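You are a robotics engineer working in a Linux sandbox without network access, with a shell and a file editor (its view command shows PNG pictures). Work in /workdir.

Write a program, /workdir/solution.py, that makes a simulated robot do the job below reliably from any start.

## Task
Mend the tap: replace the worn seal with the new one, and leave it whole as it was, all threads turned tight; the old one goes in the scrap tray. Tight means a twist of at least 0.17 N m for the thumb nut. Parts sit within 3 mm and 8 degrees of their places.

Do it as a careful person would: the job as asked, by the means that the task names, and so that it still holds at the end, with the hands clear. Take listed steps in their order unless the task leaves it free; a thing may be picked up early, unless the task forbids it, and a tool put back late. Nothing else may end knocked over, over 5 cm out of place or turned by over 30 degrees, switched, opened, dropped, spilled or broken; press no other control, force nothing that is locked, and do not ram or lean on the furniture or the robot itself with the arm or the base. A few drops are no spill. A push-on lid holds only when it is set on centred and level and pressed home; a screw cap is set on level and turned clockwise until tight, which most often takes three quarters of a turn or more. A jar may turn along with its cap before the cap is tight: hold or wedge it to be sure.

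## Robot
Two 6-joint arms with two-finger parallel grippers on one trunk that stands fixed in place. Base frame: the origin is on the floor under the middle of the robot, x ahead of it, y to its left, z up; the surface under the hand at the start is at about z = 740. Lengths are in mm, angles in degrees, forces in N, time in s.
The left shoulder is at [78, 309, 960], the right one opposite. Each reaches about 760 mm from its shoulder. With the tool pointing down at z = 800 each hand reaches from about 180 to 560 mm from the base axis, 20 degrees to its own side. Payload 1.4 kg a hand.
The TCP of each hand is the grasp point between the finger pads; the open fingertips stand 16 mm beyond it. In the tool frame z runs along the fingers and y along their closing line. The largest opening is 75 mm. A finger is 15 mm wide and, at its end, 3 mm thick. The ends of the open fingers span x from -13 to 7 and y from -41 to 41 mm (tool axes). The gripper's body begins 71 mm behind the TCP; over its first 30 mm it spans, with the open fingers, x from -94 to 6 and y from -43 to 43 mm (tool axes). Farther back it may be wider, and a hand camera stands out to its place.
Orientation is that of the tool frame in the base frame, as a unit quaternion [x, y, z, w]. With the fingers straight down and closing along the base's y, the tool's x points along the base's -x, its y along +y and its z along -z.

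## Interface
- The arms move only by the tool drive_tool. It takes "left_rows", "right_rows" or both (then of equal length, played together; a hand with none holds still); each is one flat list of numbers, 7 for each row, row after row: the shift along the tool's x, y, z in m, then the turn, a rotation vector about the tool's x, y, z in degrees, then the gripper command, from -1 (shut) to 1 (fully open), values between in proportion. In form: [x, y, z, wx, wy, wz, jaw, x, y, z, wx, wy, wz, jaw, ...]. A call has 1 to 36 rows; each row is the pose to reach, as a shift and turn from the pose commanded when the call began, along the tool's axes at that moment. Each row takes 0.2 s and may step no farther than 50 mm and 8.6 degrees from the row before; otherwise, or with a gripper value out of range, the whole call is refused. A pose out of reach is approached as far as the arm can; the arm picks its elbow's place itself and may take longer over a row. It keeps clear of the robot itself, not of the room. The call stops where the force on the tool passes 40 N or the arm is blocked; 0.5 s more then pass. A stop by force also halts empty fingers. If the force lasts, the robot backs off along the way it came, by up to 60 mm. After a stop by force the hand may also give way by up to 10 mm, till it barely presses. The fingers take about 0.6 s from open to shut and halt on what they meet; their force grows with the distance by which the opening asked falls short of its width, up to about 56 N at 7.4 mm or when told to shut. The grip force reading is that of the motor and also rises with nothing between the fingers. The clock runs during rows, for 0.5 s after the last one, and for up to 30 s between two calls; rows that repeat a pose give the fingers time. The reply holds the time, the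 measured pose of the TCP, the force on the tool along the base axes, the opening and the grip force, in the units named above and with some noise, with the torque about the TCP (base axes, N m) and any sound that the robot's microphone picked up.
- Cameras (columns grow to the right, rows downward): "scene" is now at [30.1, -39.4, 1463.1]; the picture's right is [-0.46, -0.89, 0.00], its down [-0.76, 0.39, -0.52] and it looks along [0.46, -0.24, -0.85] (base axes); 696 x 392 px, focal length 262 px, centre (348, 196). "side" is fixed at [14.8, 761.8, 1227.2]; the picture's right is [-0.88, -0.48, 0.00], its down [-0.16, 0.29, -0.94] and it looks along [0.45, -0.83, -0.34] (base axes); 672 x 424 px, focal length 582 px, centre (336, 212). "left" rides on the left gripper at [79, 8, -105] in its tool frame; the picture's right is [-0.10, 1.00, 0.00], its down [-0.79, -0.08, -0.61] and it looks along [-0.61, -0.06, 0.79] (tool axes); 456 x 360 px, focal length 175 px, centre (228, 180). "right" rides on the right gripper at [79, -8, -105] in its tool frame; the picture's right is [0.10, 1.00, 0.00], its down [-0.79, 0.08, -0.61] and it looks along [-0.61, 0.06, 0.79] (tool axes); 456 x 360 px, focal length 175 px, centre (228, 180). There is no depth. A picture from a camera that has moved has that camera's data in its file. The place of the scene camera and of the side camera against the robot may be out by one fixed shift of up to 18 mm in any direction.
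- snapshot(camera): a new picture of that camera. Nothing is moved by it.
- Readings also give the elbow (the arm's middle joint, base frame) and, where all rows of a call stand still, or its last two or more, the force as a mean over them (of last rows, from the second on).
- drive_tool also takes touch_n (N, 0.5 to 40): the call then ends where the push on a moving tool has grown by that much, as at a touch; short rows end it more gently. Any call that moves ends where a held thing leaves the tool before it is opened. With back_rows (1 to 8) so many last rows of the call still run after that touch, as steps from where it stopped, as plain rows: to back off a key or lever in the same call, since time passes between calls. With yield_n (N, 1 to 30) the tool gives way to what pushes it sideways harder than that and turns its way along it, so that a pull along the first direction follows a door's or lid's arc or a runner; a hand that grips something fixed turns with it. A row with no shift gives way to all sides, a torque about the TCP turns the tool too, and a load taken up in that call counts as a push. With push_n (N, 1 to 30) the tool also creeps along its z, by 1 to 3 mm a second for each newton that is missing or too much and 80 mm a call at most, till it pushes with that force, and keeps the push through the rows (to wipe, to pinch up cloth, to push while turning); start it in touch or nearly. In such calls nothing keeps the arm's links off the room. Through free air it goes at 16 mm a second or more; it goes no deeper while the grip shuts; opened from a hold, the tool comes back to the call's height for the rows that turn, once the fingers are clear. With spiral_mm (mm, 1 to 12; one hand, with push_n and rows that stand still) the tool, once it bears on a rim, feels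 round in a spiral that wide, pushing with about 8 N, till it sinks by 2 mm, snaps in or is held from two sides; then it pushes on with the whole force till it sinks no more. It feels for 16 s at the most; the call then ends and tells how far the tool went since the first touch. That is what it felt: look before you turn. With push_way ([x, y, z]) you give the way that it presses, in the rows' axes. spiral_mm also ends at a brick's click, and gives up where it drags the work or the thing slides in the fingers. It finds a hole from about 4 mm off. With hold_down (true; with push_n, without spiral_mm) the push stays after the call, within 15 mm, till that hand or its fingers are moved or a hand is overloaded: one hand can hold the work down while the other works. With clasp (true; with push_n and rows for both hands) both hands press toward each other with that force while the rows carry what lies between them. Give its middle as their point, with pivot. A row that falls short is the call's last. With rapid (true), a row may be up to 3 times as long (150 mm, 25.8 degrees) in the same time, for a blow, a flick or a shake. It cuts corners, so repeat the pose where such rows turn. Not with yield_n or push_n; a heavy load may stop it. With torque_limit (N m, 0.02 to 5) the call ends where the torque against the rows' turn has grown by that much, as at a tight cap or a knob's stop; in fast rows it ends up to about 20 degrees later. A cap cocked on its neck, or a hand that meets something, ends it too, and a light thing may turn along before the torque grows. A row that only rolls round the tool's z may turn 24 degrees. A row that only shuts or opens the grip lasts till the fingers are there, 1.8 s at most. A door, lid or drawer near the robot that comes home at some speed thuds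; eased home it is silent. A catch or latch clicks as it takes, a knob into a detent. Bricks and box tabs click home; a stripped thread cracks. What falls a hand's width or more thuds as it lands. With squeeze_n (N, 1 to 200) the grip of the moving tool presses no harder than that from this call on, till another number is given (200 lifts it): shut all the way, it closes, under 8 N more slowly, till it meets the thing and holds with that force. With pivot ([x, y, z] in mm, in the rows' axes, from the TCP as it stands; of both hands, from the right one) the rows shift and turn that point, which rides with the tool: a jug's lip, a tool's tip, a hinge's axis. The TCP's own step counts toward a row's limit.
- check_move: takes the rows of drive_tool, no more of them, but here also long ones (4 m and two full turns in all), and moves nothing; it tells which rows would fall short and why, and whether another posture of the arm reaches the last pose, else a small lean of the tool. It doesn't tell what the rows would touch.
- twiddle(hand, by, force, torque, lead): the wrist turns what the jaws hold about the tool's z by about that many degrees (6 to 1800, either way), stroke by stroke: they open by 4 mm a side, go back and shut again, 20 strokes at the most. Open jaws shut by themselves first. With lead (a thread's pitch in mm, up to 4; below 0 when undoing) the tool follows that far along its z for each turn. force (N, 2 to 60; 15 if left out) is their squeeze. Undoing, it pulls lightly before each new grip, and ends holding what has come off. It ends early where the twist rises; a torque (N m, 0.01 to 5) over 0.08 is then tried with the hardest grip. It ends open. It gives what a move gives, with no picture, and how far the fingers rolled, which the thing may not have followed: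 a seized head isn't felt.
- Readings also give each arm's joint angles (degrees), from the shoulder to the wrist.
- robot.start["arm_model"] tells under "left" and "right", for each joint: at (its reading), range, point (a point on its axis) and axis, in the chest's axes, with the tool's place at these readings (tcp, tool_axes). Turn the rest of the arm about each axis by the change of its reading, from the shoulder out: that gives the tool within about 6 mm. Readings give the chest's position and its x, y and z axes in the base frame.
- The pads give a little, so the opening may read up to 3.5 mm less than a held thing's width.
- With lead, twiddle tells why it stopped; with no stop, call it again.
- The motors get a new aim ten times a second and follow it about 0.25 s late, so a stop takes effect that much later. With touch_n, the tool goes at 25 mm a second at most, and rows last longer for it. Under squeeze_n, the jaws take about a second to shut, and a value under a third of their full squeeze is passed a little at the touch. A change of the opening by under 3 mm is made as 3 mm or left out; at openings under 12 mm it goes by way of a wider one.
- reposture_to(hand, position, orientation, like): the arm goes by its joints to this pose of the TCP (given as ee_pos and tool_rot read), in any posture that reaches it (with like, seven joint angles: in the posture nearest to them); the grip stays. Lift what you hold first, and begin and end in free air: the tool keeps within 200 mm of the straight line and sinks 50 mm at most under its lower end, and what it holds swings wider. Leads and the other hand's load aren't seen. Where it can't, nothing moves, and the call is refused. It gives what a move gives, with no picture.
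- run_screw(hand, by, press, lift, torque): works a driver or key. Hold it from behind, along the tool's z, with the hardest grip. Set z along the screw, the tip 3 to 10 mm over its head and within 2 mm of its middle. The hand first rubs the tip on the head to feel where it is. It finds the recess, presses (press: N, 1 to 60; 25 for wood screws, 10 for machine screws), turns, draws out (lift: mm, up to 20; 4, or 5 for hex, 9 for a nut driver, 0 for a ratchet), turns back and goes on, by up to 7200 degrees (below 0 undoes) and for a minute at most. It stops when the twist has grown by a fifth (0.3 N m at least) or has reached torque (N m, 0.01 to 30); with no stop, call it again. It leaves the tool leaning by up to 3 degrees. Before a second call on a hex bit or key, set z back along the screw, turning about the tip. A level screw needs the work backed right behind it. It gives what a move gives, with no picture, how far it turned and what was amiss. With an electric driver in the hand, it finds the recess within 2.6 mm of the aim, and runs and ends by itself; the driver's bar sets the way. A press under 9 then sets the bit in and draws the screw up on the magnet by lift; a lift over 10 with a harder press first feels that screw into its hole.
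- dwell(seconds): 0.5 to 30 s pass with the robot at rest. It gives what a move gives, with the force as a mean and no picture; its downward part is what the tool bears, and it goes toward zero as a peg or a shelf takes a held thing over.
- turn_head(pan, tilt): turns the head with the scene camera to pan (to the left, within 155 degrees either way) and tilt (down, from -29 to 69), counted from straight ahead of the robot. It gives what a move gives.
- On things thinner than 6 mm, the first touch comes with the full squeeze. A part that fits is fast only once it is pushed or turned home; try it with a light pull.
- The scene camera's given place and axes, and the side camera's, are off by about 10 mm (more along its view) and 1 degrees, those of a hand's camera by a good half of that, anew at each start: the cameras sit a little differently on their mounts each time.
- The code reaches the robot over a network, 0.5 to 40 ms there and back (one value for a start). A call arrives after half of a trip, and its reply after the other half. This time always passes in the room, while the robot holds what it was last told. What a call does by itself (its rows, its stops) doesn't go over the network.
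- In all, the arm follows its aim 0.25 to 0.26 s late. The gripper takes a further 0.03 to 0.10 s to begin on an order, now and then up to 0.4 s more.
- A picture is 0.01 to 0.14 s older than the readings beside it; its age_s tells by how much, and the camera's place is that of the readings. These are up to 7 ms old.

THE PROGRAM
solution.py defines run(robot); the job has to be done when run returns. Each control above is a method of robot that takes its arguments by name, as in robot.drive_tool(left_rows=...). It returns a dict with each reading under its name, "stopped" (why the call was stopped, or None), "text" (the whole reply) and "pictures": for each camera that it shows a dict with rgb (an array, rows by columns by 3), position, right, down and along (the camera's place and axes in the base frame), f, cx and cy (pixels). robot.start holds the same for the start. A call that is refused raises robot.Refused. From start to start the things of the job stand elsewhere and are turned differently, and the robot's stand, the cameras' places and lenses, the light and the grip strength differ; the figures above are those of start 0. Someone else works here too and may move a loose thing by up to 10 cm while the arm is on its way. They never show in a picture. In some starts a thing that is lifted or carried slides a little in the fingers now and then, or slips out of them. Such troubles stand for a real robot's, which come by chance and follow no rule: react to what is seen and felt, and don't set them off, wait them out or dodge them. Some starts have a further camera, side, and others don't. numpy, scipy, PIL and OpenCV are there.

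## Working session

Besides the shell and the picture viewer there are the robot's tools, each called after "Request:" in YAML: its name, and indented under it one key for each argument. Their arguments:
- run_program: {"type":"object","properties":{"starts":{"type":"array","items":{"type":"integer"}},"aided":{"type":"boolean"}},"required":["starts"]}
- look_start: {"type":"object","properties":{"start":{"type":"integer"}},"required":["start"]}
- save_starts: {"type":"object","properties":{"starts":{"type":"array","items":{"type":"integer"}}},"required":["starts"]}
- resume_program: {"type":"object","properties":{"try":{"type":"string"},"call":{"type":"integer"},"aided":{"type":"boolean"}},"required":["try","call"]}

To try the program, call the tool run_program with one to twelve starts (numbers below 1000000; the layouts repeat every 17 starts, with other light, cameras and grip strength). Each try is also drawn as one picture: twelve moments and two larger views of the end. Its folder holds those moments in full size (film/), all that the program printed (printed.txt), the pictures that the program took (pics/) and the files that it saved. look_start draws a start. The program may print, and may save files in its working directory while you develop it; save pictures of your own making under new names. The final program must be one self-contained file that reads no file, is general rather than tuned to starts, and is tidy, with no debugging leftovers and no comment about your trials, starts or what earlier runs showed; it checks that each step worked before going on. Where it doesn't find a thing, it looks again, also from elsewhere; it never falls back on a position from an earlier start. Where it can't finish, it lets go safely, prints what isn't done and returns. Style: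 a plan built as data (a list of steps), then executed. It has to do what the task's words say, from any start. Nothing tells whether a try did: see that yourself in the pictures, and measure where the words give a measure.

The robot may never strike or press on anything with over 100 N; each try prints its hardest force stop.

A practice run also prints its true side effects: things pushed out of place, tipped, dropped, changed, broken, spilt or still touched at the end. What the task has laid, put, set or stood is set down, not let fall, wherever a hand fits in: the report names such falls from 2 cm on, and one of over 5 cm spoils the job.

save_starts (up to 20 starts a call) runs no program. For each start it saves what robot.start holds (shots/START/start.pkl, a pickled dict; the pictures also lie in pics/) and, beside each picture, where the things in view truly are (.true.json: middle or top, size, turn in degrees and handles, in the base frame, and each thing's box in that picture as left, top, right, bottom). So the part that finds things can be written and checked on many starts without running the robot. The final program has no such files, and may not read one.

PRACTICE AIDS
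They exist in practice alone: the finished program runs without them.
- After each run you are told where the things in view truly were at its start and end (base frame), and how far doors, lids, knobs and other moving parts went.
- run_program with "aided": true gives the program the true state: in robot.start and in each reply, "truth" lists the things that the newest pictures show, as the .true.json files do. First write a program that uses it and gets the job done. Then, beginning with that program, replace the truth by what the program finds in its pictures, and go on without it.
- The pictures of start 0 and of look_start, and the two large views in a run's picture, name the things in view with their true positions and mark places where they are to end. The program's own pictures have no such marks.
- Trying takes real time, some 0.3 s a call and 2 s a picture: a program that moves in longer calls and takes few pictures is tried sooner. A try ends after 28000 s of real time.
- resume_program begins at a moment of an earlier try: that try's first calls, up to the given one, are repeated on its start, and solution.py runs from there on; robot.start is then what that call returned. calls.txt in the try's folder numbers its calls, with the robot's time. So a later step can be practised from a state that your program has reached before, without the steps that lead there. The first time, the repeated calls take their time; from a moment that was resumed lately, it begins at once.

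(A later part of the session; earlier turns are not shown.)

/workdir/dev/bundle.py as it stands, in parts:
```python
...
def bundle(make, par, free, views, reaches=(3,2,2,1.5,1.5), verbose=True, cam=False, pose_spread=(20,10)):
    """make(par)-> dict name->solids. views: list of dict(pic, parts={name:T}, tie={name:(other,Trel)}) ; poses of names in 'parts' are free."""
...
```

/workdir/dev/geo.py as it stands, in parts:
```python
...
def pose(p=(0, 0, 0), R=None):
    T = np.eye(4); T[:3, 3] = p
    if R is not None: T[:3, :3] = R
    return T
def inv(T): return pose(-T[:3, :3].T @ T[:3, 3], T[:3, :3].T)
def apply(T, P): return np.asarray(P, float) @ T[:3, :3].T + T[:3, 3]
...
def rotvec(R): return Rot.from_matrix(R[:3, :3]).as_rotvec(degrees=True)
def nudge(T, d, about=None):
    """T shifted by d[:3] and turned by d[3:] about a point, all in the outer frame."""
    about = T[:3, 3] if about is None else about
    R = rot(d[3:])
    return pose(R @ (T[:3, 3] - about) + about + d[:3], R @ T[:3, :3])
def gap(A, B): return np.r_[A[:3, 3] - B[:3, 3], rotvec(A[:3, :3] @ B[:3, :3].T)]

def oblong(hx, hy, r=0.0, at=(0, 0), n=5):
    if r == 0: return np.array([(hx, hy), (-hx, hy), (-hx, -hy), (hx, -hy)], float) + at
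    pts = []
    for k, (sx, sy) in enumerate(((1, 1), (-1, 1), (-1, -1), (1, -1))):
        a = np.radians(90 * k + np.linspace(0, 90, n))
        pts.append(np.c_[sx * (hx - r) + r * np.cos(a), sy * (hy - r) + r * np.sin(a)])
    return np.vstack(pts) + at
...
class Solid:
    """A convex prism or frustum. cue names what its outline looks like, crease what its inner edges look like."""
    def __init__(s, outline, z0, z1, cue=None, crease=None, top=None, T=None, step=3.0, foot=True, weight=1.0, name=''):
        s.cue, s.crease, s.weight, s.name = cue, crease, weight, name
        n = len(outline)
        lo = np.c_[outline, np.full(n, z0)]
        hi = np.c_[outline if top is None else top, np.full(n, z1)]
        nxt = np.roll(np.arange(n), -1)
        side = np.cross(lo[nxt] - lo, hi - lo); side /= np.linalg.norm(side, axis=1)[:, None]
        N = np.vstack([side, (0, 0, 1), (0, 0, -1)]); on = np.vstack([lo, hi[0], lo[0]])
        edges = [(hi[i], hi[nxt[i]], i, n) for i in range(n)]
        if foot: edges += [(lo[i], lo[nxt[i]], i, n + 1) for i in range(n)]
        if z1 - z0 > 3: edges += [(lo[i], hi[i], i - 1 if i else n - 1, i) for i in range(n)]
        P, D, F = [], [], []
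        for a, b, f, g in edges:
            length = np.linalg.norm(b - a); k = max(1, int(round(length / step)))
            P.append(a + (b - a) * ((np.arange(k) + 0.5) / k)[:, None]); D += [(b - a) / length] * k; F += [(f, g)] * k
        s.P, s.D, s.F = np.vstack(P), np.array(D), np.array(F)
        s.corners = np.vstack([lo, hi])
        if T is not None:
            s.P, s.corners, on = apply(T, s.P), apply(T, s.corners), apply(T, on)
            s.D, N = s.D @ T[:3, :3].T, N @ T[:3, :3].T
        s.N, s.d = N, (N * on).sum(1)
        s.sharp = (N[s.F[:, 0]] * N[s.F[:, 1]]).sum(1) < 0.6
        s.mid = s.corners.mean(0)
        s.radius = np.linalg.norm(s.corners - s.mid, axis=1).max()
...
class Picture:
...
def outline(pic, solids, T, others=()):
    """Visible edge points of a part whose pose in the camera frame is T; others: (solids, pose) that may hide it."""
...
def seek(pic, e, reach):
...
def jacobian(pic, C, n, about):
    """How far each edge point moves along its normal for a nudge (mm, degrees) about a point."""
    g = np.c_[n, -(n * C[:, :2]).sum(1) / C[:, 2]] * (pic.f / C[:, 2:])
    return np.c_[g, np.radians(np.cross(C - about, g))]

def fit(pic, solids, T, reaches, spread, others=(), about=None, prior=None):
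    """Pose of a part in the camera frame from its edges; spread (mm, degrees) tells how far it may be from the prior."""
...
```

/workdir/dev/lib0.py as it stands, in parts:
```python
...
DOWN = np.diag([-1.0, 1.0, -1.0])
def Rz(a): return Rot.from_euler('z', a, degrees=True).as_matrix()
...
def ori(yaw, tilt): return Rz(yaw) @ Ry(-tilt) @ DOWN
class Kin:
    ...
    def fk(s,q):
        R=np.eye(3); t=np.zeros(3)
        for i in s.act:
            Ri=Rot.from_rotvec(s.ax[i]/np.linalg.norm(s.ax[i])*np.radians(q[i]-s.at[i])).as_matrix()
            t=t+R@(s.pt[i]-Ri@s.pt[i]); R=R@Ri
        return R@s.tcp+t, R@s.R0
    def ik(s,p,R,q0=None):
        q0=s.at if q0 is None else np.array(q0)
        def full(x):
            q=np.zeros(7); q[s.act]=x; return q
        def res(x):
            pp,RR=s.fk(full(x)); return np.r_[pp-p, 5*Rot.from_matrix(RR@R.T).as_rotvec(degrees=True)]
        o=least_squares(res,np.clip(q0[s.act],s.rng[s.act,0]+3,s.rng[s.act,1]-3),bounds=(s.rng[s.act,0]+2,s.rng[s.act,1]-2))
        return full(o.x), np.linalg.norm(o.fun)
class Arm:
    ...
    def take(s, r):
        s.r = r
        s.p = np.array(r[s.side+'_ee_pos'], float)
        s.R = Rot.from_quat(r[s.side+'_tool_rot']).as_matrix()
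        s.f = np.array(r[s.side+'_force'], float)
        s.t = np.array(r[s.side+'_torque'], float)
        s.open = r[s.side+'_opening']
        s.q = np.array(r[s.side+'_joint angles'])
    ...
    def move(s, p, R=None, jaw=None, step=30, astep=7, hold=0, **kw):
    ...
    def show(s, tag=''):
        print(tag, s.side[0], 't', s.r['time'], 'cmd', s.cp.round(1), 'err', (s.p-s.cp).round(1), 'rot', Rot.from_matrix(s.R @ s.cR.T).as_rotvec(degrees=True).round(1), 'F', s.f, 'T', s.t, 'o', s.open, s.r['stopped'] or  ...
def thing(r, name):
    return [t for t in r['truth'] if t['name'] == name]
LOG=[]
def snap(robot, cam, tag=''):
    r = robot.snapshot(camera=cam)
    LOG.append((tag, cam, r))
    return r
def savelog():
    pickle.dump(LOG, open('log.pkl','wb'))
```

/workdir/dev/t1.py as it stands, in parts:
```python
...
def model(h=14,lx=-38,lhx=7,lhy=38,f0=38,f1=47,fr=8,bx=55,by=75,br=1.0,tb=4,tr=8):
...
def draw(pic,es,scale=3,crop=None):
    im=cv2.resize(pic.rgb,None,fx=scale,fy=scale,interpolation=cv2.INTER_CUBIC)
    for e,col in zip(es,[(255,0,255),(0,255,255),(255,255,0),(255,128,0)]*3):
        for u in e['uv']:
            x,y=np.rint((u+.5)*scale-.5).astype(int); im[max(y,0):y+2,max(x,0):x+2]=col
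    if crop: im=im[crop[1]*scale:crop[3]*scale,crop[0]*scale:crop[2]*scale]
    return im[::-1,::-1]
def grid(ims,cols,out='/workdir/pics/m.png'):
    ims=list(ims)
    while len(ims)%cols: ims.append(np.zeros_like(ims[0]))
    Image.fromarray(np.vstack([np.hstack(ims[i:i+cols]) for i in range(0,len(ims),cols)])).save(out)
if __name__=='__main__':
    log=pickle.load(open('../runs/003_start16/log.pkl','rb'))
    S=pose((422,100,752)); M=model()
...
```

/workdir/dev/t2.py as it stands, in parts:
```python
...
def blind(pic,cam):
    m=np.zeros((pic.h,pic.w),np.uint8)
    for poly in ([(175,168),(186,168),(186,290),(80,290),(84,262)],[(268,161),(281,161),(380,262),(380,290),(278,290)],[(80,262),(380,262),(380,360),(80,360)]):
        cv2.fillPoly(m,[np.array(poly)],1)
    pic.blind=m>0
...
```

View /workdir/pics/m.png

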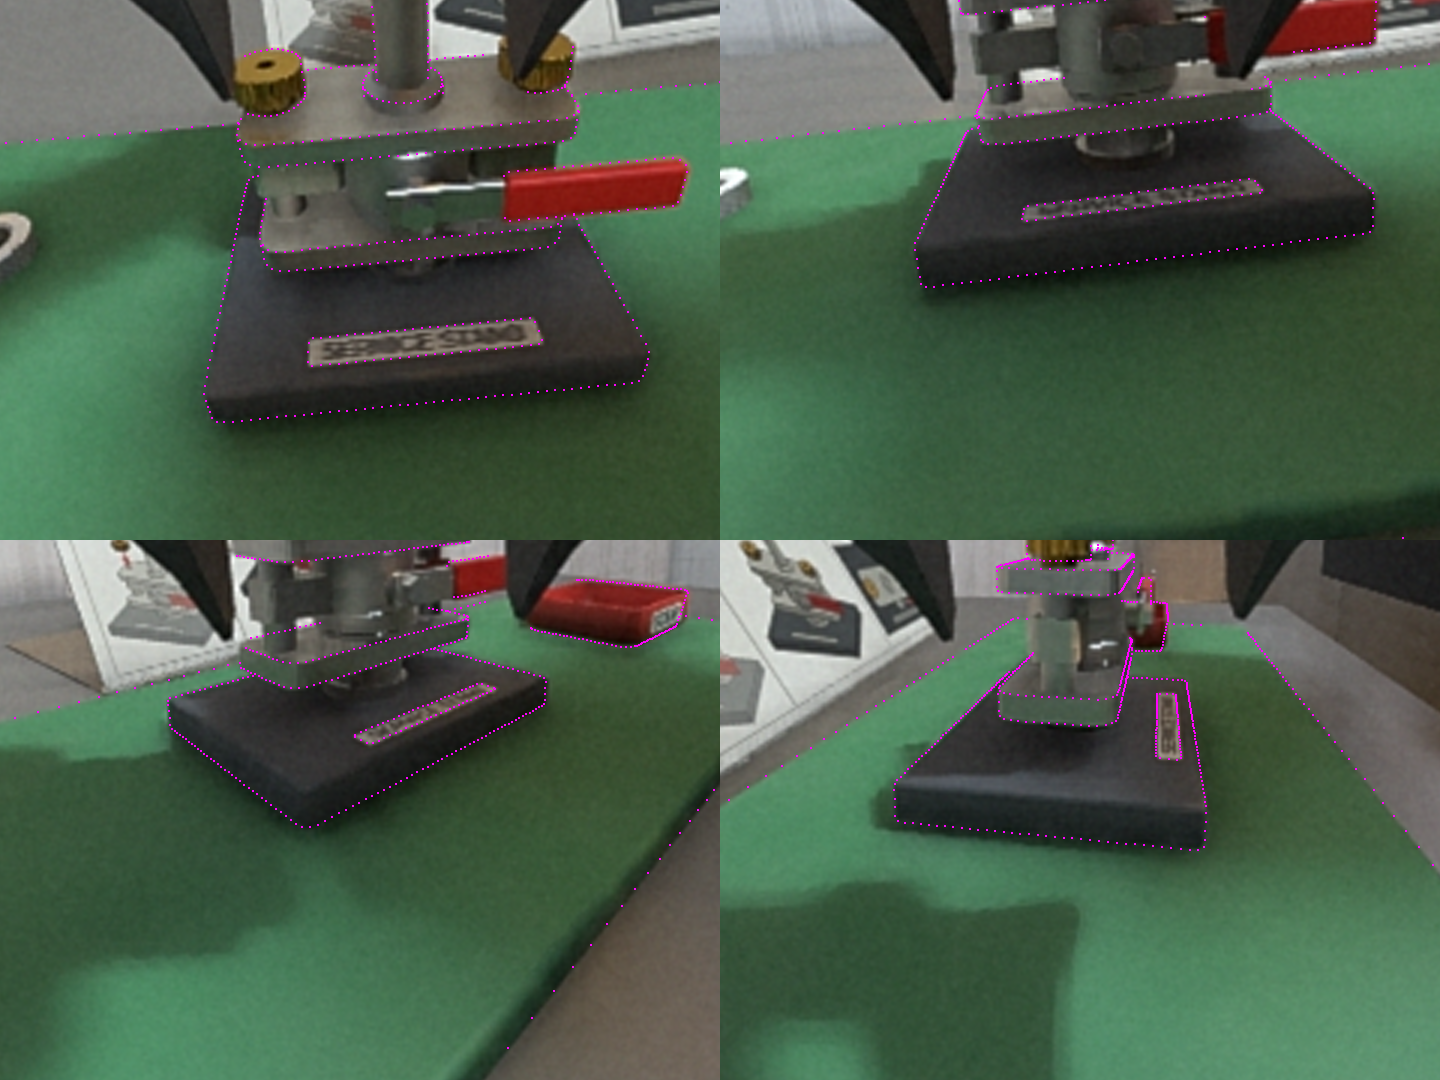

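```bash
cd /workdir; python3 - <<'EOF'
from PIL import Image
import pickle, numpy as np
P='/workdir/runs/003_start16/pics/'
M=Image.new('RGB',(1500,1000))
M.paste(Image.open(P+'081_left.png').crop((80,155,380,305)).resize((900,450),Image.BICUBIC).point(lambda v:min(255,int(v*1.8))),(0,0))
M.paste(Image.open(P+'090_left.png').crop((80,155,380,305)).resize((900,450),Image.BICUBIC).point(lambda v:min(255,int(v*1.8))),(0,450))
s=pickle.load(open('shots/0/start.pkl','rb'))
M.paste(Image.fromarray(s['pictures']['side']['rgb']).crop((80,130,380,350)).resize((600,440),Image.BICUBIC).point(lambda v:min(255,int(v*1.8))),(900,0))
for i in range(8):
    s=pickle.load(open(f'shots/{i}/start.pkl','rb'))
    M.paste(Image.fromarray(s['pictures']['left']['rgb']).crop((153,145,303,205)).resize((300,120),Image.BICUBIC),(900+300*(i%2),450+120*(i//2)))
M.save('/workdir/pics/m.png')
import sys; sys.path.insert(0,'dev')
from geo import *
for i in range(4):
    s=pickle.load(open(f'shots/{i}/start.pkl','rb'))
    for side in ('left','right'):
        T=pose(s[side+'_ee_pos'],Rot.from_quat(s[side+'_tool_rot']).as_matrix())
        m=inv(T)@Picture(s['pictures'][side]).read
        print(i,side,m[:3,3],rotvec(m))
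EOF
```

```text
0 left [  79.87    8.17 -104.92] [-28.61 -31.39  91.78]
0 right [  78.61   -7.72 -105.31] [-30.68 -27.65  81.09]
1 left [  79.8     7.21 -105.14] [-28.47 -31.57  91.75]
1 right [  79.61   -7.16 -105.73] [-30.49 -27.79  81.04]
2 left [  78.92    8.23 -105.34] [-28.46 -31.32  91.75]
2 right [  79.17   -8.55 -105.48] [-30.47 -27.64  81.18]
3 left [  78.53    8.14 -105.45] [-28.4  -31.35  91.73]
3 right [  78.75   -8.01 -105.37] [-30.5  -27.71  81.05]
```

View /workdir/pics/m.png

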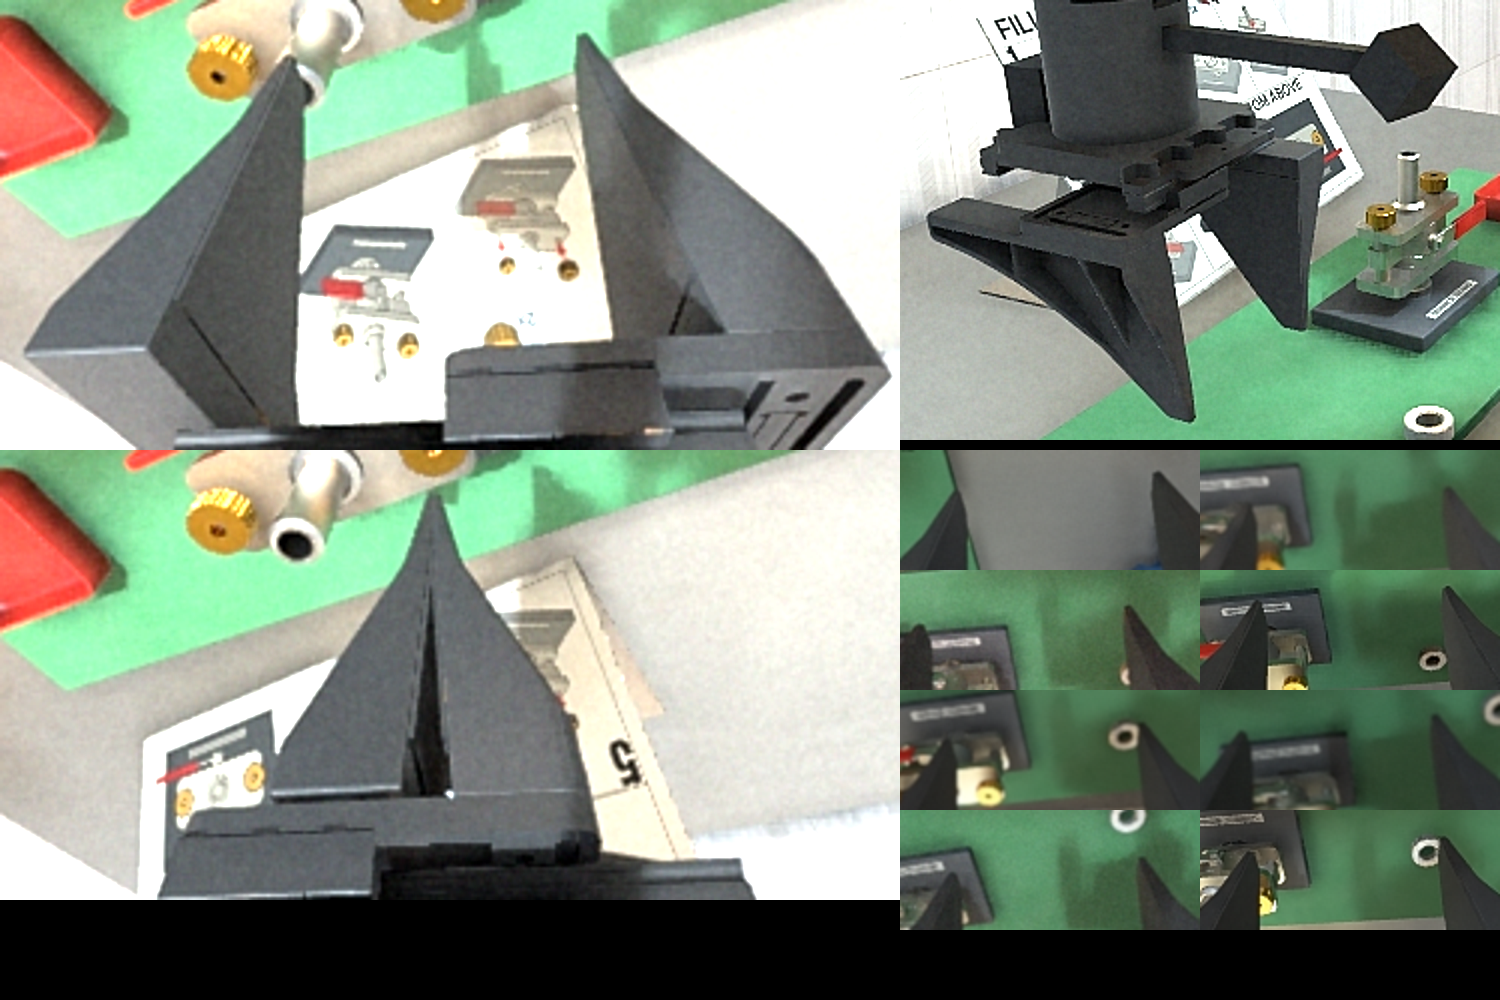

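```bash
cd /workdir/dev; python3 - <<'EOF'
import re
s=open('geo.py').read()
s=s.replace("step=3.0, foot=True, weight","step=3.0, foot=True, rim=True, weight")
s=s.replace("edges = [(hi[i], hi[nxt[i]], i, n) for i in range(n)]","edges = [(hi[i], hi[nxt[i]], i, n) for i in range(n)] if rim else []")
open('geo.py','w').write(s)
EOF
cat > t4.py <<'EOF'
from t1 import *
from bundle import bundle
ZS=[16,8,-2,-14,-30,-50]
def fingers(p,o):
    out=[]
    for sg in (1,-1):
        def sec(i): 
            xf,xb,t=p['xf']+p['xs']*(16-ZS[i])/66,p[f'xb{i}'],p[f't{i}']
            return oblong((xf-xb)/2,t/2,at=((xf+xb)/2,sg*(o/2+t/2+p['y0'])))
        for i in range(len(ZS)-1):
            out.append(Solid(sec(i+1),ZS[i+1],ZS[i]+(p['dz'] if i==0 else 0),'dark',top=sec(i),foot=False,rim=i==0,step=1.51,name=f'f{i}'))
    return out
OP=(75,56,38,19,0)
def make(p): return {f'o{o}':fingers(p,o) for o in OP}
par=dict(xf=4,xs=0,y0=0,dz=0,xb0=-5,xb1=-11,xb2=-20,xb3=-31,xb4=-48,xb5=-72,t0=2,t1=4,t2=7,t3=12,t4=20,t5=28)
def mount(s,side):
    T=pose(s[side+'_ee_pos'],Rot.from_quat(s[side+'_tool_rot']).as_matrix())
    return inv(Picture(s['pictures'][side]).read)@T
if __name__=='__main__':
    log=pickle.load(open('../runs/003_start16/log.pkl','rb'))
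    s16=pickle.load(open('../shots/16/start.pkl','rb'))
    pics=[Picture(l[2]['pictures']['left']) for l in log if l[0]=='jaw']
    T0=mount(s16,'left')
    T,q=fit(pics[0],fingers(par,75),T0,[10,8,6,4,3,2],(4,0.3))
    print(gap(inv(T),inv(T0)))
    # shape from the five openings, one shared pose
    for reach in (5,4,3,2,2,1.5,1.5):
        free=[k for k in par if k not in('dz',)]
        JJ=[];rr=[];ww=[]
        from scipy.spatial import cKDTree
        for pic,o in zip(pics,OP):
            M=fingers(par,o); e=outline(pic,M,T); off,w=seek(pic,e,reach)
            allP=np.vstack([s.P for s in M]); idx=cKDTree(allP).query(e['P'])[1]
            C=apply(T,e['P']); J=jacobian(pic,C,e['n'],T[:3,3])
            Jp=[(J[:,:3]*(((np.vstack([s.P for s in fingers({**par,k:par[k]+1e-4},o)])-allP)[idx]/1e-4)@T[:3,:3].T)).sum(1) for k in free]
            JJ.append(np.c_[J,np.array(Jp).T]); rr.append(off); ww.append(4*w/(1+(off/(.35*reach))**2)**2)
        J=np.vstack(JJ);r=np.hstack(rr);w=np.hstack(ww)
        K=np.diag(np.r_[[1/9]*3,[1/.3**2]*3,[.2]*len(free)]); back=np.r_[gap(T0,T),np.zeros(len(free))]
        K[6+free.index('y0'),6+free.index('y0')]=1e4
        d=np.linalg.solve(J.T@(J*w[:,None])+K,J.T@(w*r)+K@back)
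        T=nudge(T,d[:6])
        for k,x in zip(free,d[6:]): par[k]+=x
        print(np.median(np.abs(r)),gap(inv(T),inv(T0)))
    print({k:round(float(v),2) for k,v in par.items()})
    grid([draw(p,[outline(p,fingers(par,o),T)],3,(80,150,380,290)) for p,o in list(zip(pics,OP))[::4]],2)
    G={'left':[],'right':[]}
    for i in range(17):
        s=pickle.load(open(f'../shots/{i}/start.pkl','rb'))
        for side in ('left','right'):
            T0=mount(s,side); pic=Picture(s['pictures'][side])
            T,q=fit(pic,fingers(par,75),T0,[14,12,10,8,6,4,3,2,2],(4,0.6))
            g=gap(inv(T0)@T,np.eye(4)); G[side].append(g); print(i,side,g,round(q['score'],2))
    for side in G: print(side,np.median(G[side],0),np.mean(G[side],0),np.std(G[side],0))
EOF
python3 t4.py
```

```text
[ 5.85  3.45  7.15  0.19 -0.03 -0.11]
1.210188165307045 [ 3.88  2.31  7.59  0.03 -0.22 -0.51]
0.5034831255907193 [ 3.32  2.12  7.52 -0.07 -0.06 -0.51]
0.2872992604970932 [ 2.61  2.17  7.3  -0.1  -0.01 -0.44]
0.20661258697509766 [ 2.13  2.34  7.02 -0.09  0.07 -0.37]
0.18227317929267883 [ 1.83  2.43  6.87 -0.08  0.12 -0.33]
0.1365366280078888 [ 1.68  2.44  6.77 -0.08  0.1  -0.34]
0.12445981800556183 [ 1.52  2.38  6.7  -0.09  0.1  -0.36]
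{'xf': 2.92, 'xs': 0.89, 'y0': 0.03, 'dz': 0.0, 'xb0': -7.48, 'xb1': -15.34, 'xb2': -22.78, 'xb3': -30.09, 'xb4': -38.75, 'xb5': -80.79, 't0': 2.53, 't1': 4.18, 't2': 5.73, 't3': 8.47, 't4': 15.34, 't5': 23.44}
0 left [ 5.52  3.56 -4.8   0.65  0.06 -0.34] 0.76
0 right [ 3.4  -1.23 -0.65 -0.49 -0.01  0.31] 0.76
1 left [ 2.08 -2.11 -8.55 -0.02 -0.17  0.1 ] 0.73
1 right [ 6.67  1.76 -2.86  0.21 -0.24  0.04] 0.74
2 left [-2.29 -6.7  -1.71 -0.19  0.26  0.08] 0.49
2 right [ 2.55 -1.1  -6.75  0.42  0.68  0.12] 0.77
3 left [2.6  1.12 4.35 0.04 0.38 0.11] 0.71
3 right [-2.89 -0.55  8.66  0.39  0.23 -0.15] 0.7
4 left [ 0.17 -2.86 -4.4   0.19 -0.03 -0.26] 0.75
4 right [ 2.88  2.62 -3.23  0.11  0.46  0.14] 0.72
5 left [ 3.2  -4.02 -1.13  0.05  0.15 -0.12] 0.75
5 right [ 13.05  -2.06 -12.4    0.05   0.45  -0.1 ] 0.71
6 left [-5.73 -2.37 -3.84 -0.01  0.2  -0.28] 0.77
6 right [ 5.49  1.93 -1.82  0.41  0.56  0.09] 0.77
7 left [ 2.52 -2.55 -1.56 -0.6  -0.04  0.24] 0.77
7 right [ 6.12 -2.63 -4.74 -0.15  0.48  0.21] 0.72
8 left [10.94 -0.29 -6.62  0.14  0.27 -0.2 ] 0.76
8 right [ 2.78  1.59 -2.69  0.44  0.55  0.19] 0.73
9 left [ 0.8  -0.99  1.03  0.06 -0.07 -0.08] 0.75
9 right [ 5.52  0.26  1.98  0.88 -0.12 -0.33] 0.73
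10 left [-6.89 -1.4   4.36  0.12  0.06 -0.14] 0.76
10 right [-1.68  1.69  4.15  0.17  0.28 -0.17] 0.76
11 left [ 4.57 -3.69 -9.27 -0.21  0.17  0.07] 0.78
11 right [ 2.67  1.28  2.59 -0.1  -0.28  0.12] 0.69
12 left [ 7.21  4.98 -6.65 -0.17  0.46  0.03] 0.8
12 right [ 9.16 -0.84 -4.56  0.29  0.07 -0.21] 0.76
13 left [-2.71  6.55 -4.39  0.15 -0.    0.02] 0.79
13 right [-3.17  5.54  0.89  0.43  0.35 -0.24] 0.45
14 left [ 6.61  4.84 -8.88  0.07  0.35 -0.07] 0.76
14 right [-9.18 -1.68  4.97  0.47  0.43  0.05] 0.77
15 left [-0.64 -0.81  5.72 -0.6   0.43  0.05] 0.62
15 right [-0.27  7.21  2.3   0.2  -0.09 -0.14] 0.58
16 left [-1.68 -3.27 -6.6  -0.08 -0.12 -0.02] 0.78
16 right [ 8.43 -3.92  0.41  0.01  0.47  0.09] 0.75
left [ 2.08 -1.4  -4.39  0.04  0.15 -0.02] [ 1.55 -0.59 -3.11 -0.02  0.14 -0.05] [4.54 3.54 4.6  0.28 0.19 0.15]
right [ 2.88  0.26 -0.65  0.21  0.35  0.05] [ 3.03  0.58 -0.81  0.22  0.25  0.  ] [5.19 2.77 4.82 0.3  0.29 0.18]
```

View /workdir/pics/m.png

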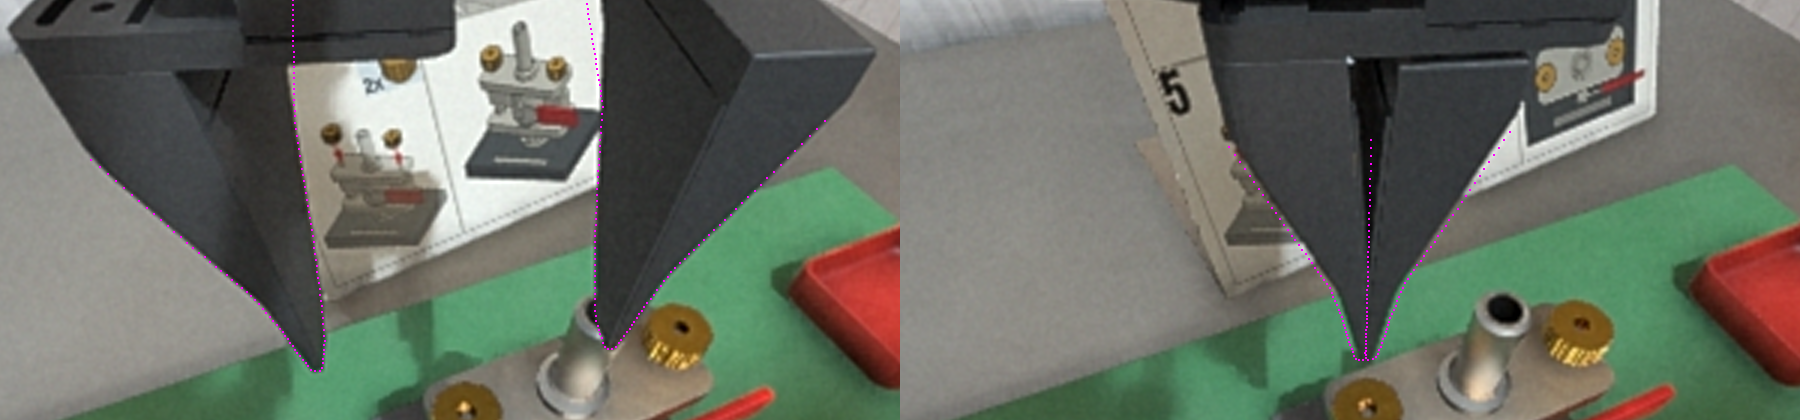

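```bash
cd /workdir; cat dev/lib0.py > solution.py; cat >> solution.py <<'EOF'
def run(robot):
    L, R = Arm(robot,'left'), Arm(robot,'right')
    c = np.array(thing(robot.start,'tap stand')[0]['centre'])
    r = R.move([280, -330, 990], DOWN)
    rec=[]
    for p0,R0 in (([c[0]-20,c[1]+46,915.],ori(-25,25)),([c[0]-110,c[1]+90,880.],ori(-25,5))):
        L.move(np.array(p0)+(-20,0,30),R0)
        L.move(p0,R0,hold=3); L.show()
        q0,_=L.kin.ik(np.array(p0),R0,L.q)
        d=np.array([1,-1,0,1,1,1,1.])
        seq=list(np.arange(0.25,2.01,0.25))+list(np.arange(1.75,-2.01,-0.25))+list(np.arange(-1.75,2.01,0.25))+[1,0]
        for k,a in enumerate(seq):
            p,Rm=L.kin.fk(q0+a*d)
            L.move(p,Rm,hold=2)
            rec.append((q0+a*d,L.r))
            if k%4==3: snap(robot,'left',('sweep',L.r))
    LOG.append(('rec',rec,None))
    savelog()
EOF
```

```text
(no output)
```

Request:
run_program:
  starts: [10]
  aided: true

```text
start 10: the program ran to its end; ended at 106 s after 109 calls; force stops 0; side effects: none; picture: runs/004_start10/film.png
truly, at the start (base frame, mm): new seal middle [449.0, 273.0, 758.0], turned -24.0 degrees; valve body middle [516.0, 34.0, 819.0], turned -90.0 degrees; nozzle flange middle [522.0, 50.0, 865.0], turned -90.0 degrees; thumb nut middle [522.0, 96.0, 853.0], turned -90.0 degrees; thumb nut middle [522.0, 4.0, 853.0], turned -90.0 degrees; tap scrap top [522.0, -215.0, 756.0], turned -90.0 degrees; tap stand middle [522.0, 50.0, 804.0], turned -90.0 degrees; green parts board middle [522.0, 50.0, 746.0], turned -90.0 degrees; scrap tray middle [522.0, -215.0, 766.0], turned -90.0 degrees
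truly, at the end (base frame, mm): new seal middle [449.0, 273.0, 758.0], turned -24.0 degrees; valve body middle [516.0, 34.0, 819.0], turned -90.0 degrees; nozzle flange middle [522.0, 50.0, 865.0], turned -90.0 degrees; thumb nut middle [522.0, 96.0, 853.0], turned -90.0 degrees; thumb nut middle [522.0, 4.0, 853.0], turned -90.0 degrees; tap scrap top [522.0, -215.0, 756.0], turned -90.0 degrees; tap stand middle [522.0, 50.0, 804.0], turned -90.0 degrees; green parts board middle [522.0, 50.0, 746.0], turned -90.0 degrees; scrap tray middle [522.0, -215.0, 766.0], turned -90.0 degrees; tap leaflet middle [817.0, 65.0, 873.0], turned -97.0 degrees
 l t 5.9 cmd [502.  96. 915.] err [-8.2  3.   0.5] rot [0.9 0.9 0.5] F [-9.1  3.6 -2. ] T [0.1  0.06 0.09] o 75.0  J [25.1 34.7  0.  74.4 47.1 90.7  0.4]
 l t 57.4 cmd [412. 140. 880.] err [-4.8  1.1  4.3] rot [0.3 0.  0.3] F [-5.5  1.8 -0.5] T [0.09 0.06 0.08] o 75.0  J [24.7 31.9  0.  84.8 58.4 90.3  0. ]
```

```bash
cd /workdir/dev; python3 -c "import matplotlib; print(matplotlib.__version__)"; cat > t5.py <<'EOF'
from t1 import *
import t3,t4
from lib0 import Kin
log=pickle.load(open('../runs/004_start10/log.pkl','rb'))
st=pickle.load(open('../shots/10/start.pkl','rb'))
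rec=log[-1][1]
act=[0,1,3,4,5,6]
for k,(qc,r) in enumerate(rec):
    if k%2==1 and k<42 or (k>=42 and k%4==1): print(k,(np.array(r['left_joint angles'])-qc)[act].round(2), (qc-rec[k//42*42][0])[0].round(2)+.25)
par=dict(t3.par,bx=55.2,by=75.2,br=3.5,b0=2.8,h=16,lhx=5,lhy=40.4,lx=-43.1,lz=18,fx=23.1,fy=56.1,f0=36,f1=46,g0=84.3,g1=93.2,cr=13.9,cz=98,nr=8.9,nz=141,ur=11.9,u0=96,u1=108.9,vt=2.8,vx=-29.5,v0=-87,v1=-29.3,vz0=60.8,vz1=76.7,tx=45.5,ty=54.5,tb=4.6,tr=9,tz=27.5)
M=t3.make(par)['w']
fp={'xf': 2.92, 'xs': 0.89, 'y0': 0.03, 'dz': 0.0, 'xb0': -7.48, 'xb1': -15.34, 'xb2': -22.78, 'xb3': -30.09, 'xb4': -38.75, 'xb5': -80.79, 't0': 2.53, 't1': 4.18, 't2': 5.73, 't3': 8.47, 't4': 15.34, 't5': 23.44}
F=t4.fingers(fp,75); S=pose((522,50,752)); K=Kin(st,'left')
mt=None
for tag,cam,r in log[:-1]:
    pic=Picture(r['pictures'][cam]); pic.blind[262:]=True
    T0=t4.mount(st,'left')
    if mt is None: mt,q=fit(pic,F,T0,[14,12,10,8,6,4,3,2,2],(4,0.6))
    T,q=fit(pic,M,inv(pic.read)@S,[30,24,16,10,6,4,3,2,2],(15,5),others=[(F,mt)],about=np.array([0,0,80.]))
    true=S@inv(T)@mt; rd=pic.read@T0
    qt,_=K.ik(true[:3,3],true[:3,:3],tag[1]['left_joint angles']); qr,_=K.ik(rd[:3,3],rd[:3,:3],qt)
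    print(gap(true,rd),'dq',(qt-qr)[act],'q',qr[act].round(1),round(q['score'],2))
EOF
python3 t5.py
```

```text
1 [-0.03 -0.49  0.51  0.28  0.31  0.14] 0.5
3 [-0.13  0.01 -0.09 -0.12 -0.09 -0.26] 1.0
5 [-0.13  0.51 -0.49 -0.52 -0.49 -0.36] 1.5
7 [-0.33  1.01 -0.69 -0.52 -0.79 -0.56] 2.0
9 [ 0.07  0.51 -0.09 -0.12 -0.29 -0.06] 1.5
11 [0.27 0.01 0.51 0.28 0.11 0.34] 1.0
13 [ 0.47 -0.49  0.71  0.78  0.51  0.54] 0.5
15 [ 0.47 -0.99  1.11  0.68  0.81  0.74] 0.0
17 [ 0.27 -1.39  1.11  0.68  0.31  0.44] -0.5
19 [ 0.47 -1.29  0.81  0.88  0.81  0.54] -1.0
21 [ 0.37 -0.99  0.51  1.18  0.61  0.44] -1.5
23 [ 0.27 -1.09  0.91  1.08  0.61  0.54] -2.0
25 [-0.03 -0.59  0.31  0.48  0.11  0.14] -1.5
27 [-0.33 -0.09  0.01 -0.02 -0.29 -0.36] -1.0
29 [-0.23  0.41 -0.49 -0.42 -0.69 -0.56] -0.5
31 [-0.33  0.91  0.01 -0.82 -0.99 -0.76] 0.0
33 [-0.33  1.41 -0.49 -0.72 -0.89 -0.46] 0.5
35 [-0.13  1.71 -0.39 -1.02 -0.59 -0.66] 1.0
37 [-0.23  1.61 -0.39 -0.92 -0.99 -0.86] 1.5
39 [-0.33  1.71 -0.49 -0.82 -0.79 -0.56] 2.0
41 [ 0.37 -0.29  0.61  0.78  0.61  0.74] 0.0
45 [-0.25 -0.18 -0.14 -0.48 -0.46 -0.36] 1.0
49 [-0.15  0.82 -0.34 -0.78 -0.76 -0.56] 2.0
53 [ 0.35 -0.18  0.76  0.02  0.14  0.34] 1.0
57 [ 0.25 -0.78  0.56  0.82  0.64  0.24] 0.0
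61 [ 0.45 -1.08  0.96  0.92  0.74  0.54] -1.0
65 [ 0.25 -1.08  0.86  0.62  0.64  0.54] -2.0
69 [-0.35 -0.08 -0.24 -0.28 -0.26 -0.46] -1.0
73 [-0.25  0.82 -0.64 -0.48 -0.76 -0.56] 0.0
77 [-0.35  1.42 -0.34 -0.78 -0.86 -0.66] 1.0
81 [-0.25  1.52 -0.44 -0.58 -0.66 -0.66] 2.0
[-4.14  9.82 -4.18  3.34  2.45  1.11] dq [-0.1   1.88 -2.78  4.55  2.2   0.19] q [25.6 34.8 74.1 46.9 90.8  0.6] 0.81
[-4.23  9.72 -4.42  3.31  2.42  1.05] dq [-0.1   1.86 -2.62  4.41  2.11  0.19] q [26.4 34.9 74.4 47.6 91.1  1.2] 0.82
[-5.61  7.17 -3.82  3.41  2.4   0.87] dq [ 0.29  1.83 -2.72  4.56  2.28  0.36] q [26.  34.8 74.6 47.4 91.   1.1] 0.85
[-5.47  7.11 -3.58  3.44  2.43  0.96] dq [ 0.31  1.88 -2.92  4.72  2.39  0.39] q [25.2 34.8 74.2 46.8 90.7  0.6] 0.81
[-5.63  6.72 -3.88  3.36  2.47  1.05] dq [ 0.34  1.87 -2.94  4.72  2.43  0.45] q [24.2 35.6 72.9 46.  89.7 -0.6] 0.81
[-5.72  6.54 -3.74  3.38  2.61  1.08] dq [ 0.36  1.97 -3.25  5.    2.48  0.46] q [23.  36.8 72.  45.3 88.5 -1.6] 0.79
[-4.14  9.14 -4.76  3.29  2.66  1.22] dq [-0.04  2.11 -3.25  4.89  2.28  0.26] q [23.4 36.7 72.1 45.1 88.6 -1.5] 0.8
[-4.64  9.2  -5.    3.33  2.57  1.22] dq [-0.01  1.94 -2.83  4.61  2.29  0.34] q [24.4 36.7 73.1 45.2 89.  -1. ] 0.8
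[-4.12  9.37 -5.37  3.31  2.5   1.08] dq [-0.07  2.02 -2.77  4.45  2.15  0.22] q [25.6 36.5 73.8 46.  90.3  0.1] 0.82
[-4.05  9.91 -4.65  3.34  2.43  0.99] dq [-0.13  1.9  -2.63  4.39  2.09  0.12] q [26.5 35.5 74.7 47.3 91.1  1.2] 0.82
[-3.69 10.07  2.31  3.23  2.19  0.61] dq [-0.29  1.48 -2.42  4.3   2.01  0.21] q [25.2 32.  84.6 58.5 90.5  0.2] 0.78
[-4.7  11.72  3.04  2.82  1.83  0.37] dq [-0.51  0.57 -1.15  3.45  1.73 -0.2 ] q [26.2 31.9 85.5 59.2 91.2  0.9] 0.75
[-6.45  9.78  3.7   2.92  1.93  0.14] dq [-0.12  0.5  -1.17  3.68  1.79 -0.04] q [25.8 32.  85.5 59.1 91.1  0.8] 0.74
[-5.12  8.58  2.95  3.35  2.2   0.35] dq [ 0.05  1.36 -2.35  4.4   2.14  0.3 ] q [24.7 32.4 84.3 58.9 90.6 -0.3] 0.8
[-3.87  7.82  3.92  3.51  2.88  0.41] dq [ 0.03  2.31 -4.09  5.83  2.07  0.32] q [23.9 33.1 83.8 58.  89.7 -1. ] 0.77
[-4.    7.49  3.07  3.49  2.94  0.44] dq [ 0.07  2.39 -4.18  5.84  2.11  0.34] q [22.7 34.1 82.7 56.6 88.6 -2. ] 0.78
[-3.26  9.41  2.43  3.36  2.87  0.68] dq [-0.26  2.3  -3.88  5.54  2.    0.26] q [23.1 34.1 82.6 56.7 88.7 -2. ] 0.77
[-2.31  9.34  2.92  3.41  3.1   0.61] dq [-0.34  2.72 -4.55  6.05  1.86  0.17] q [24.2 34.  83.2 57.6 89.2 -1.1] 0.76
[-4.6  11.16  2.32  2.87  2.09  0.42] dq [-0.47  0.93 -1.57  3.74  1.73 -0.11] q [25.1 33.6 84.5 58.3 90.1 -0.2] 0.76
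[-4.63 11.78  2.81  2.8   1.85  0.35] dq [-0.54  0.6  -1.1   3.38  1.71 -0.22] q [26.2 32.6 85.4 59.4 91.3  0.8] 0.77Traceback (most recent call last):
  File "<string>", line 1, in <module>
    import matplotlib; print(matplotlib.__version__)
    ^^^^^^^^^^^^^^^^^
ModuleNotFoundError: No module named 'matplotlib'
```

```bash
cd /workdir
cat dev/lib0.py > solution.py; cat >> solution.py <<'EOF'
BAND=np.array([.3,-1.35,0,.7,.85,.75,.6])
def jrows(A,qs):
    rows=[]
    for q in qs:
        p,Rm=A.kin.fk(q)
        rows+=list(A.cR.T@(p-A.cp)/1000)+list(Rot.from_matrix(A.cR.T@Rm).as_rotvec(degrees=True))+[A.jaw]
    r=A.robot.drive_tool(**{A.side+'_rows':[float(x) for x in rows]})
    A.take(r); A.cp,A.cR=p,Rm
def run(robot):
    L, R = Arm(robot,'left'), Arm(robot,'right')
    c = np.array(thing(robot.start,'tap stand')[0]['centre'])
    r = R.move([280, -330, 990], DOWN)
    rng=np.random.default_rng(0)
    p0,R0=np.array([c[0]-20,c[1]+46,935.]),ori(-25,25)
    L.move(p0+(-20,0,30),R0)
    def seq(a0,a1,n,per): return [s*a for k,a in enumerate(np.linspace(a0,a1,n)) for s in [(-1)**k]*per]+[0]
    V={'1x16 3-0.7':seq(3,.7,16,1),'1x30 3-0.7':seq(3,.7,30,1),'1x16 2-0.7':seq(2,.7,16,1),'2x8 1.6-0.7':seq(1.6,.7,8,2),'2x16 1.6-.7':seq(1.6,.7,16,2),'1x8 2.5-1':seq(2.5,1,8,1)}
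    for name,s in V.items():
        E=[];Q=[]
        t0=time.time()
        for k in range(7):
            p=p0+rng.uniform(-8,8,3)
            q0,_=L.kin.ik(p,R0,L.q)
            jrows(L,[q0]+[q0+a*BAND for a in s])
            E.append(L.p-p); Q.append((L.q-q0)[[0,1,3,4,5,6]])
        print(name,'pos',np.mean(E,0).round(2),np.std(E,0).round(2),'q',np.mean(Q,0).round(2),np.std(Q,0).round(2),'F',L.f,time.time()-t0)
EOF
```

```text
(no output)
```

Request:
run_program:
  starts: [10]
  aided: true

```text
start 10: the program crashed; ended at 4 s after 3 calls; force stops 0; side effects: none; picture: runs/005_start10/film.png
truly, at the start (base frame, mm): new seal middle [449.0, 273.0, 758.0], turned -24.0 degrees; valve body middle [516.0, 34.0, 819.0], turned -90.0 degrees; nozzle flange middle [522.0, 50.0, 865.0], turned -90.0 degrees; thumb nut middle [522.0, 96.0, 853.0], turned -90.0 degrees; thumb nut middle [522.0, 4.0, 853.0], turned -90.0 degrees; tap scrap top [522.0, -215.0, 756.0], turned -90.0 degrees; tap stand middle [522.0, 50.0, 804.0], turned -90.0 degrees; green parts board middle [522.0, 50.0, 746.0], turned -90.0 degrees; scrap tray middle [522.0, -215.0, 766.0], turned -90.0 degrees
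truly, at the end (base frame, mm): new seal middle [449.0, 273.0, 758.0], turned -24.0 degrees; valve body middle [516.0, 34.0, 819.0], turned -90.0 degrees; nozzle flange middle [522.0, 50.0, 865.0], turned -90.0 degrees; thumb nut middle [522.0, 96.0, 853.0], turned -90.0 degrees; thumb nut middle [522.0, 4.0, 853.0], turned -90.0 degrees; tap scrap top [522.0, -215.0, 756.0], turned -90.0 degrees; tap stand middle [522.0, 50.0, 804.0], turned -90.0 degrees; green parts board middle [522.0, 50.0, 746.0], turned -90.0 degrees; scrap tray middle [522.0, -215.0, 766.0], turned -90.0 degrees; tap leaflet middle [817.0, 65.0, 873.0], turned -97.0 degrees
Traceback (most recent call last):
  File "solution.py", line 98, in run
    jrows(L,[q0]+[q0+a*BAND for a in s])
    ~~~~~^^^^^^^^^^^^^^^^^^^^^^^^^^^^^^^
  File "solution.py", line 81, in jrows
    r=A.robot.drive_tool(**{A.side+'_rows':[float(x) for x in rows]})
Refused: row 3 steps farther than a row can; nothing moved
```

```bash
cd /workdir; python3 - <<'EOF'
s=open('solution.py').read()
s=s.replace("V={'1x16 3-0.7':seq(3,.7,16,1),'1x30 3-0.7':seq(3,.7,30,1),","V={'1x16 2.4-0.7':seq(2.4,.7,16,1),'1x30 2.4-0.7':seq(2.4,.7,30,1),").replace("'1x8 2.5-1':seq(2.5,1,8,1)","'1x8 2.2-1':seq(2.2,1,8,1)")
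open('solution.py','w').write(s)
EOF
cd dev; python3 -c "
from lib0 import *
st=pickle.load(open('../shots/10/start.pkl','rb'))
K=Kin(st,'left'); q,_=K.ik(np.array([502,96,935.]),ori(-25,25))
p0,R0=K.fk(q)
for j,b in zip([0,1,3,4,5,6],[.3,1.35,.7,.85,.75,.6]):
    d=np.zeros(7); d[j]=b; p,R=K.fk(q+d); print(j,(Rz(25)@(p-p0)).round(1),Rot.from_matrix(R@R0.T).as_rotvec(degrees=True).round(1))
"
```

```text
0 [ 0.  -2.5  0. ] [-0.  -0.  -0.3]
1 [ -0.7  -0.  -11. ] [0.6 1.2 0. ]
3 [-3.  -0.  -3.8] [ 0.3  0.6 -0. ]
4 [-3.5 -0.  -0.9] [ 0.4  0.8 -0. ]
5 [-0.   2.2  0. ] [ 0.6 -0.3  0.3]
6 [ 0.  -0.5  0. ] [-0.2  0.1  0.5]
```

Request:
run_program:
  starts: [10]
  aided: true

```text
start 10: the program ran to its end; ended at 210 s after 44 calls; force stops 0; side effects: none; picture: runs/006_start10/film.png
truly, at the start (base frame, mm): new seal middle [449.0, 273.0, 758.0], turned -24.0 degrees; valve body middle [516.0, 34.0, 819.0], turned -90.0 degrees; nozzle flange middle [522.0, 50.0, 865.0], turned -90.0 degrees; thumb nut middle [522.0, 96.0, 853.0], turned -90.0 degrees; thumb nut middle [522.0, 4.0, 853.0], turned -90.0 degrees; tap scrap top [522.0, -215.0, 756.0], turned -90.0 degrees; tap stand middle [522.0, 50.0, 804.0], turned -90.0 degrees; green parts board middle [522.0, 50.0, 746.0], turned -90.0 degrees; scrap tray middle [522.0, -215.0, 766.0], turned -90.0 degrees
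truly, at the end (base frame, mm): new seal middle [449.0, 273.0, 758.0], turned -24.0 degrees; valve body middle [516.0, 34.0, 819.0], turned -90.0 degrees; nozzle flange middle [522.0, 50.0, 865.0], turned -90.0 degrees; thumb nut middle [522.0, 96.0, 853.0], turned -90.0 degrees; thumb nut middle [522.0, 4.0, 853.0], turned -90.0 degrees; tap scrap top [522.0, -215.0, 756.0], turned -90.0 degrees; tap stand middle [522.0, 50.0, 804.0], turned -90.0 degrees; green parts board middle [522.0, 50.0, 746.0], turned -90.0 degrees; tap leaflet middle [817.0, 65.0, 873.0], turned -97.0 degrees; scrap tray middle [522.0, -215.0, 766.0], turned -90.0 degrees
1x16 2.4-0.7 pos [-1.28 -0.25  1.26] [0.79 0.66 2.84] q [ 0.12 -0.29  0.22  0.07  0.03  0.16] [0.08 0.4  0.25 0.27 0.13 0.19] F [-1.9  1.  -0.1] 20.61365556716919
1x30 2.4-0.7 pos [-1.7   0.08 -2.33] [0.69 0.75 2.25] q [ 0.06  0.03  0.39  0.   -0.    0.12] [0.08 0.22 0.23 0.26 0.1  0.12] F [0.9 0.6 0. ] 35.685924768447876
1x16 2-0.7 pos [-1.79  0.13 -0.49] [1.36 0.7  4.66] q [ 0.09 -0.25  0.52 -0.07 -0.1   0.06] [0.08 0.53 0.22 0.34 0.15 0.2 ] F [-1.2  0.3 -1.6] 22.139042854309082
2x8 1.6-0.7 pos [-1.48  0.11 -3.28] [0.7  0.57 1.25] q [ 0.05  0.22  0.26  0.1  -0.1  -0.  ] [0.08 0.18 0.19 0.17 0.08 0.1 ] F [-1.5  0.8 -1. ] 21.673316717147827
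2x16 1.6-.7 pos [-0.55 -0.57 -3.16] [1.09 0.62 1.58] q [ 0.09  0.32  0.15 -0.06 -0.08  0.03] [0.06 0.2  0.38 0.21 0.05 0.06] F [-0.8  0.2 -0.7] 37.30083107948303
1x8 2.2-1 pos [-2.17  0.36 -2.51] [1.41 0.75 4.46] q [ 0.06 -0.06  0.53 -0.04 -0.    0.05] [0.11 0.48 0.43 0.46 0.07 0.12] F [-0.5  0.3  0.7] 13.493939638137817
```

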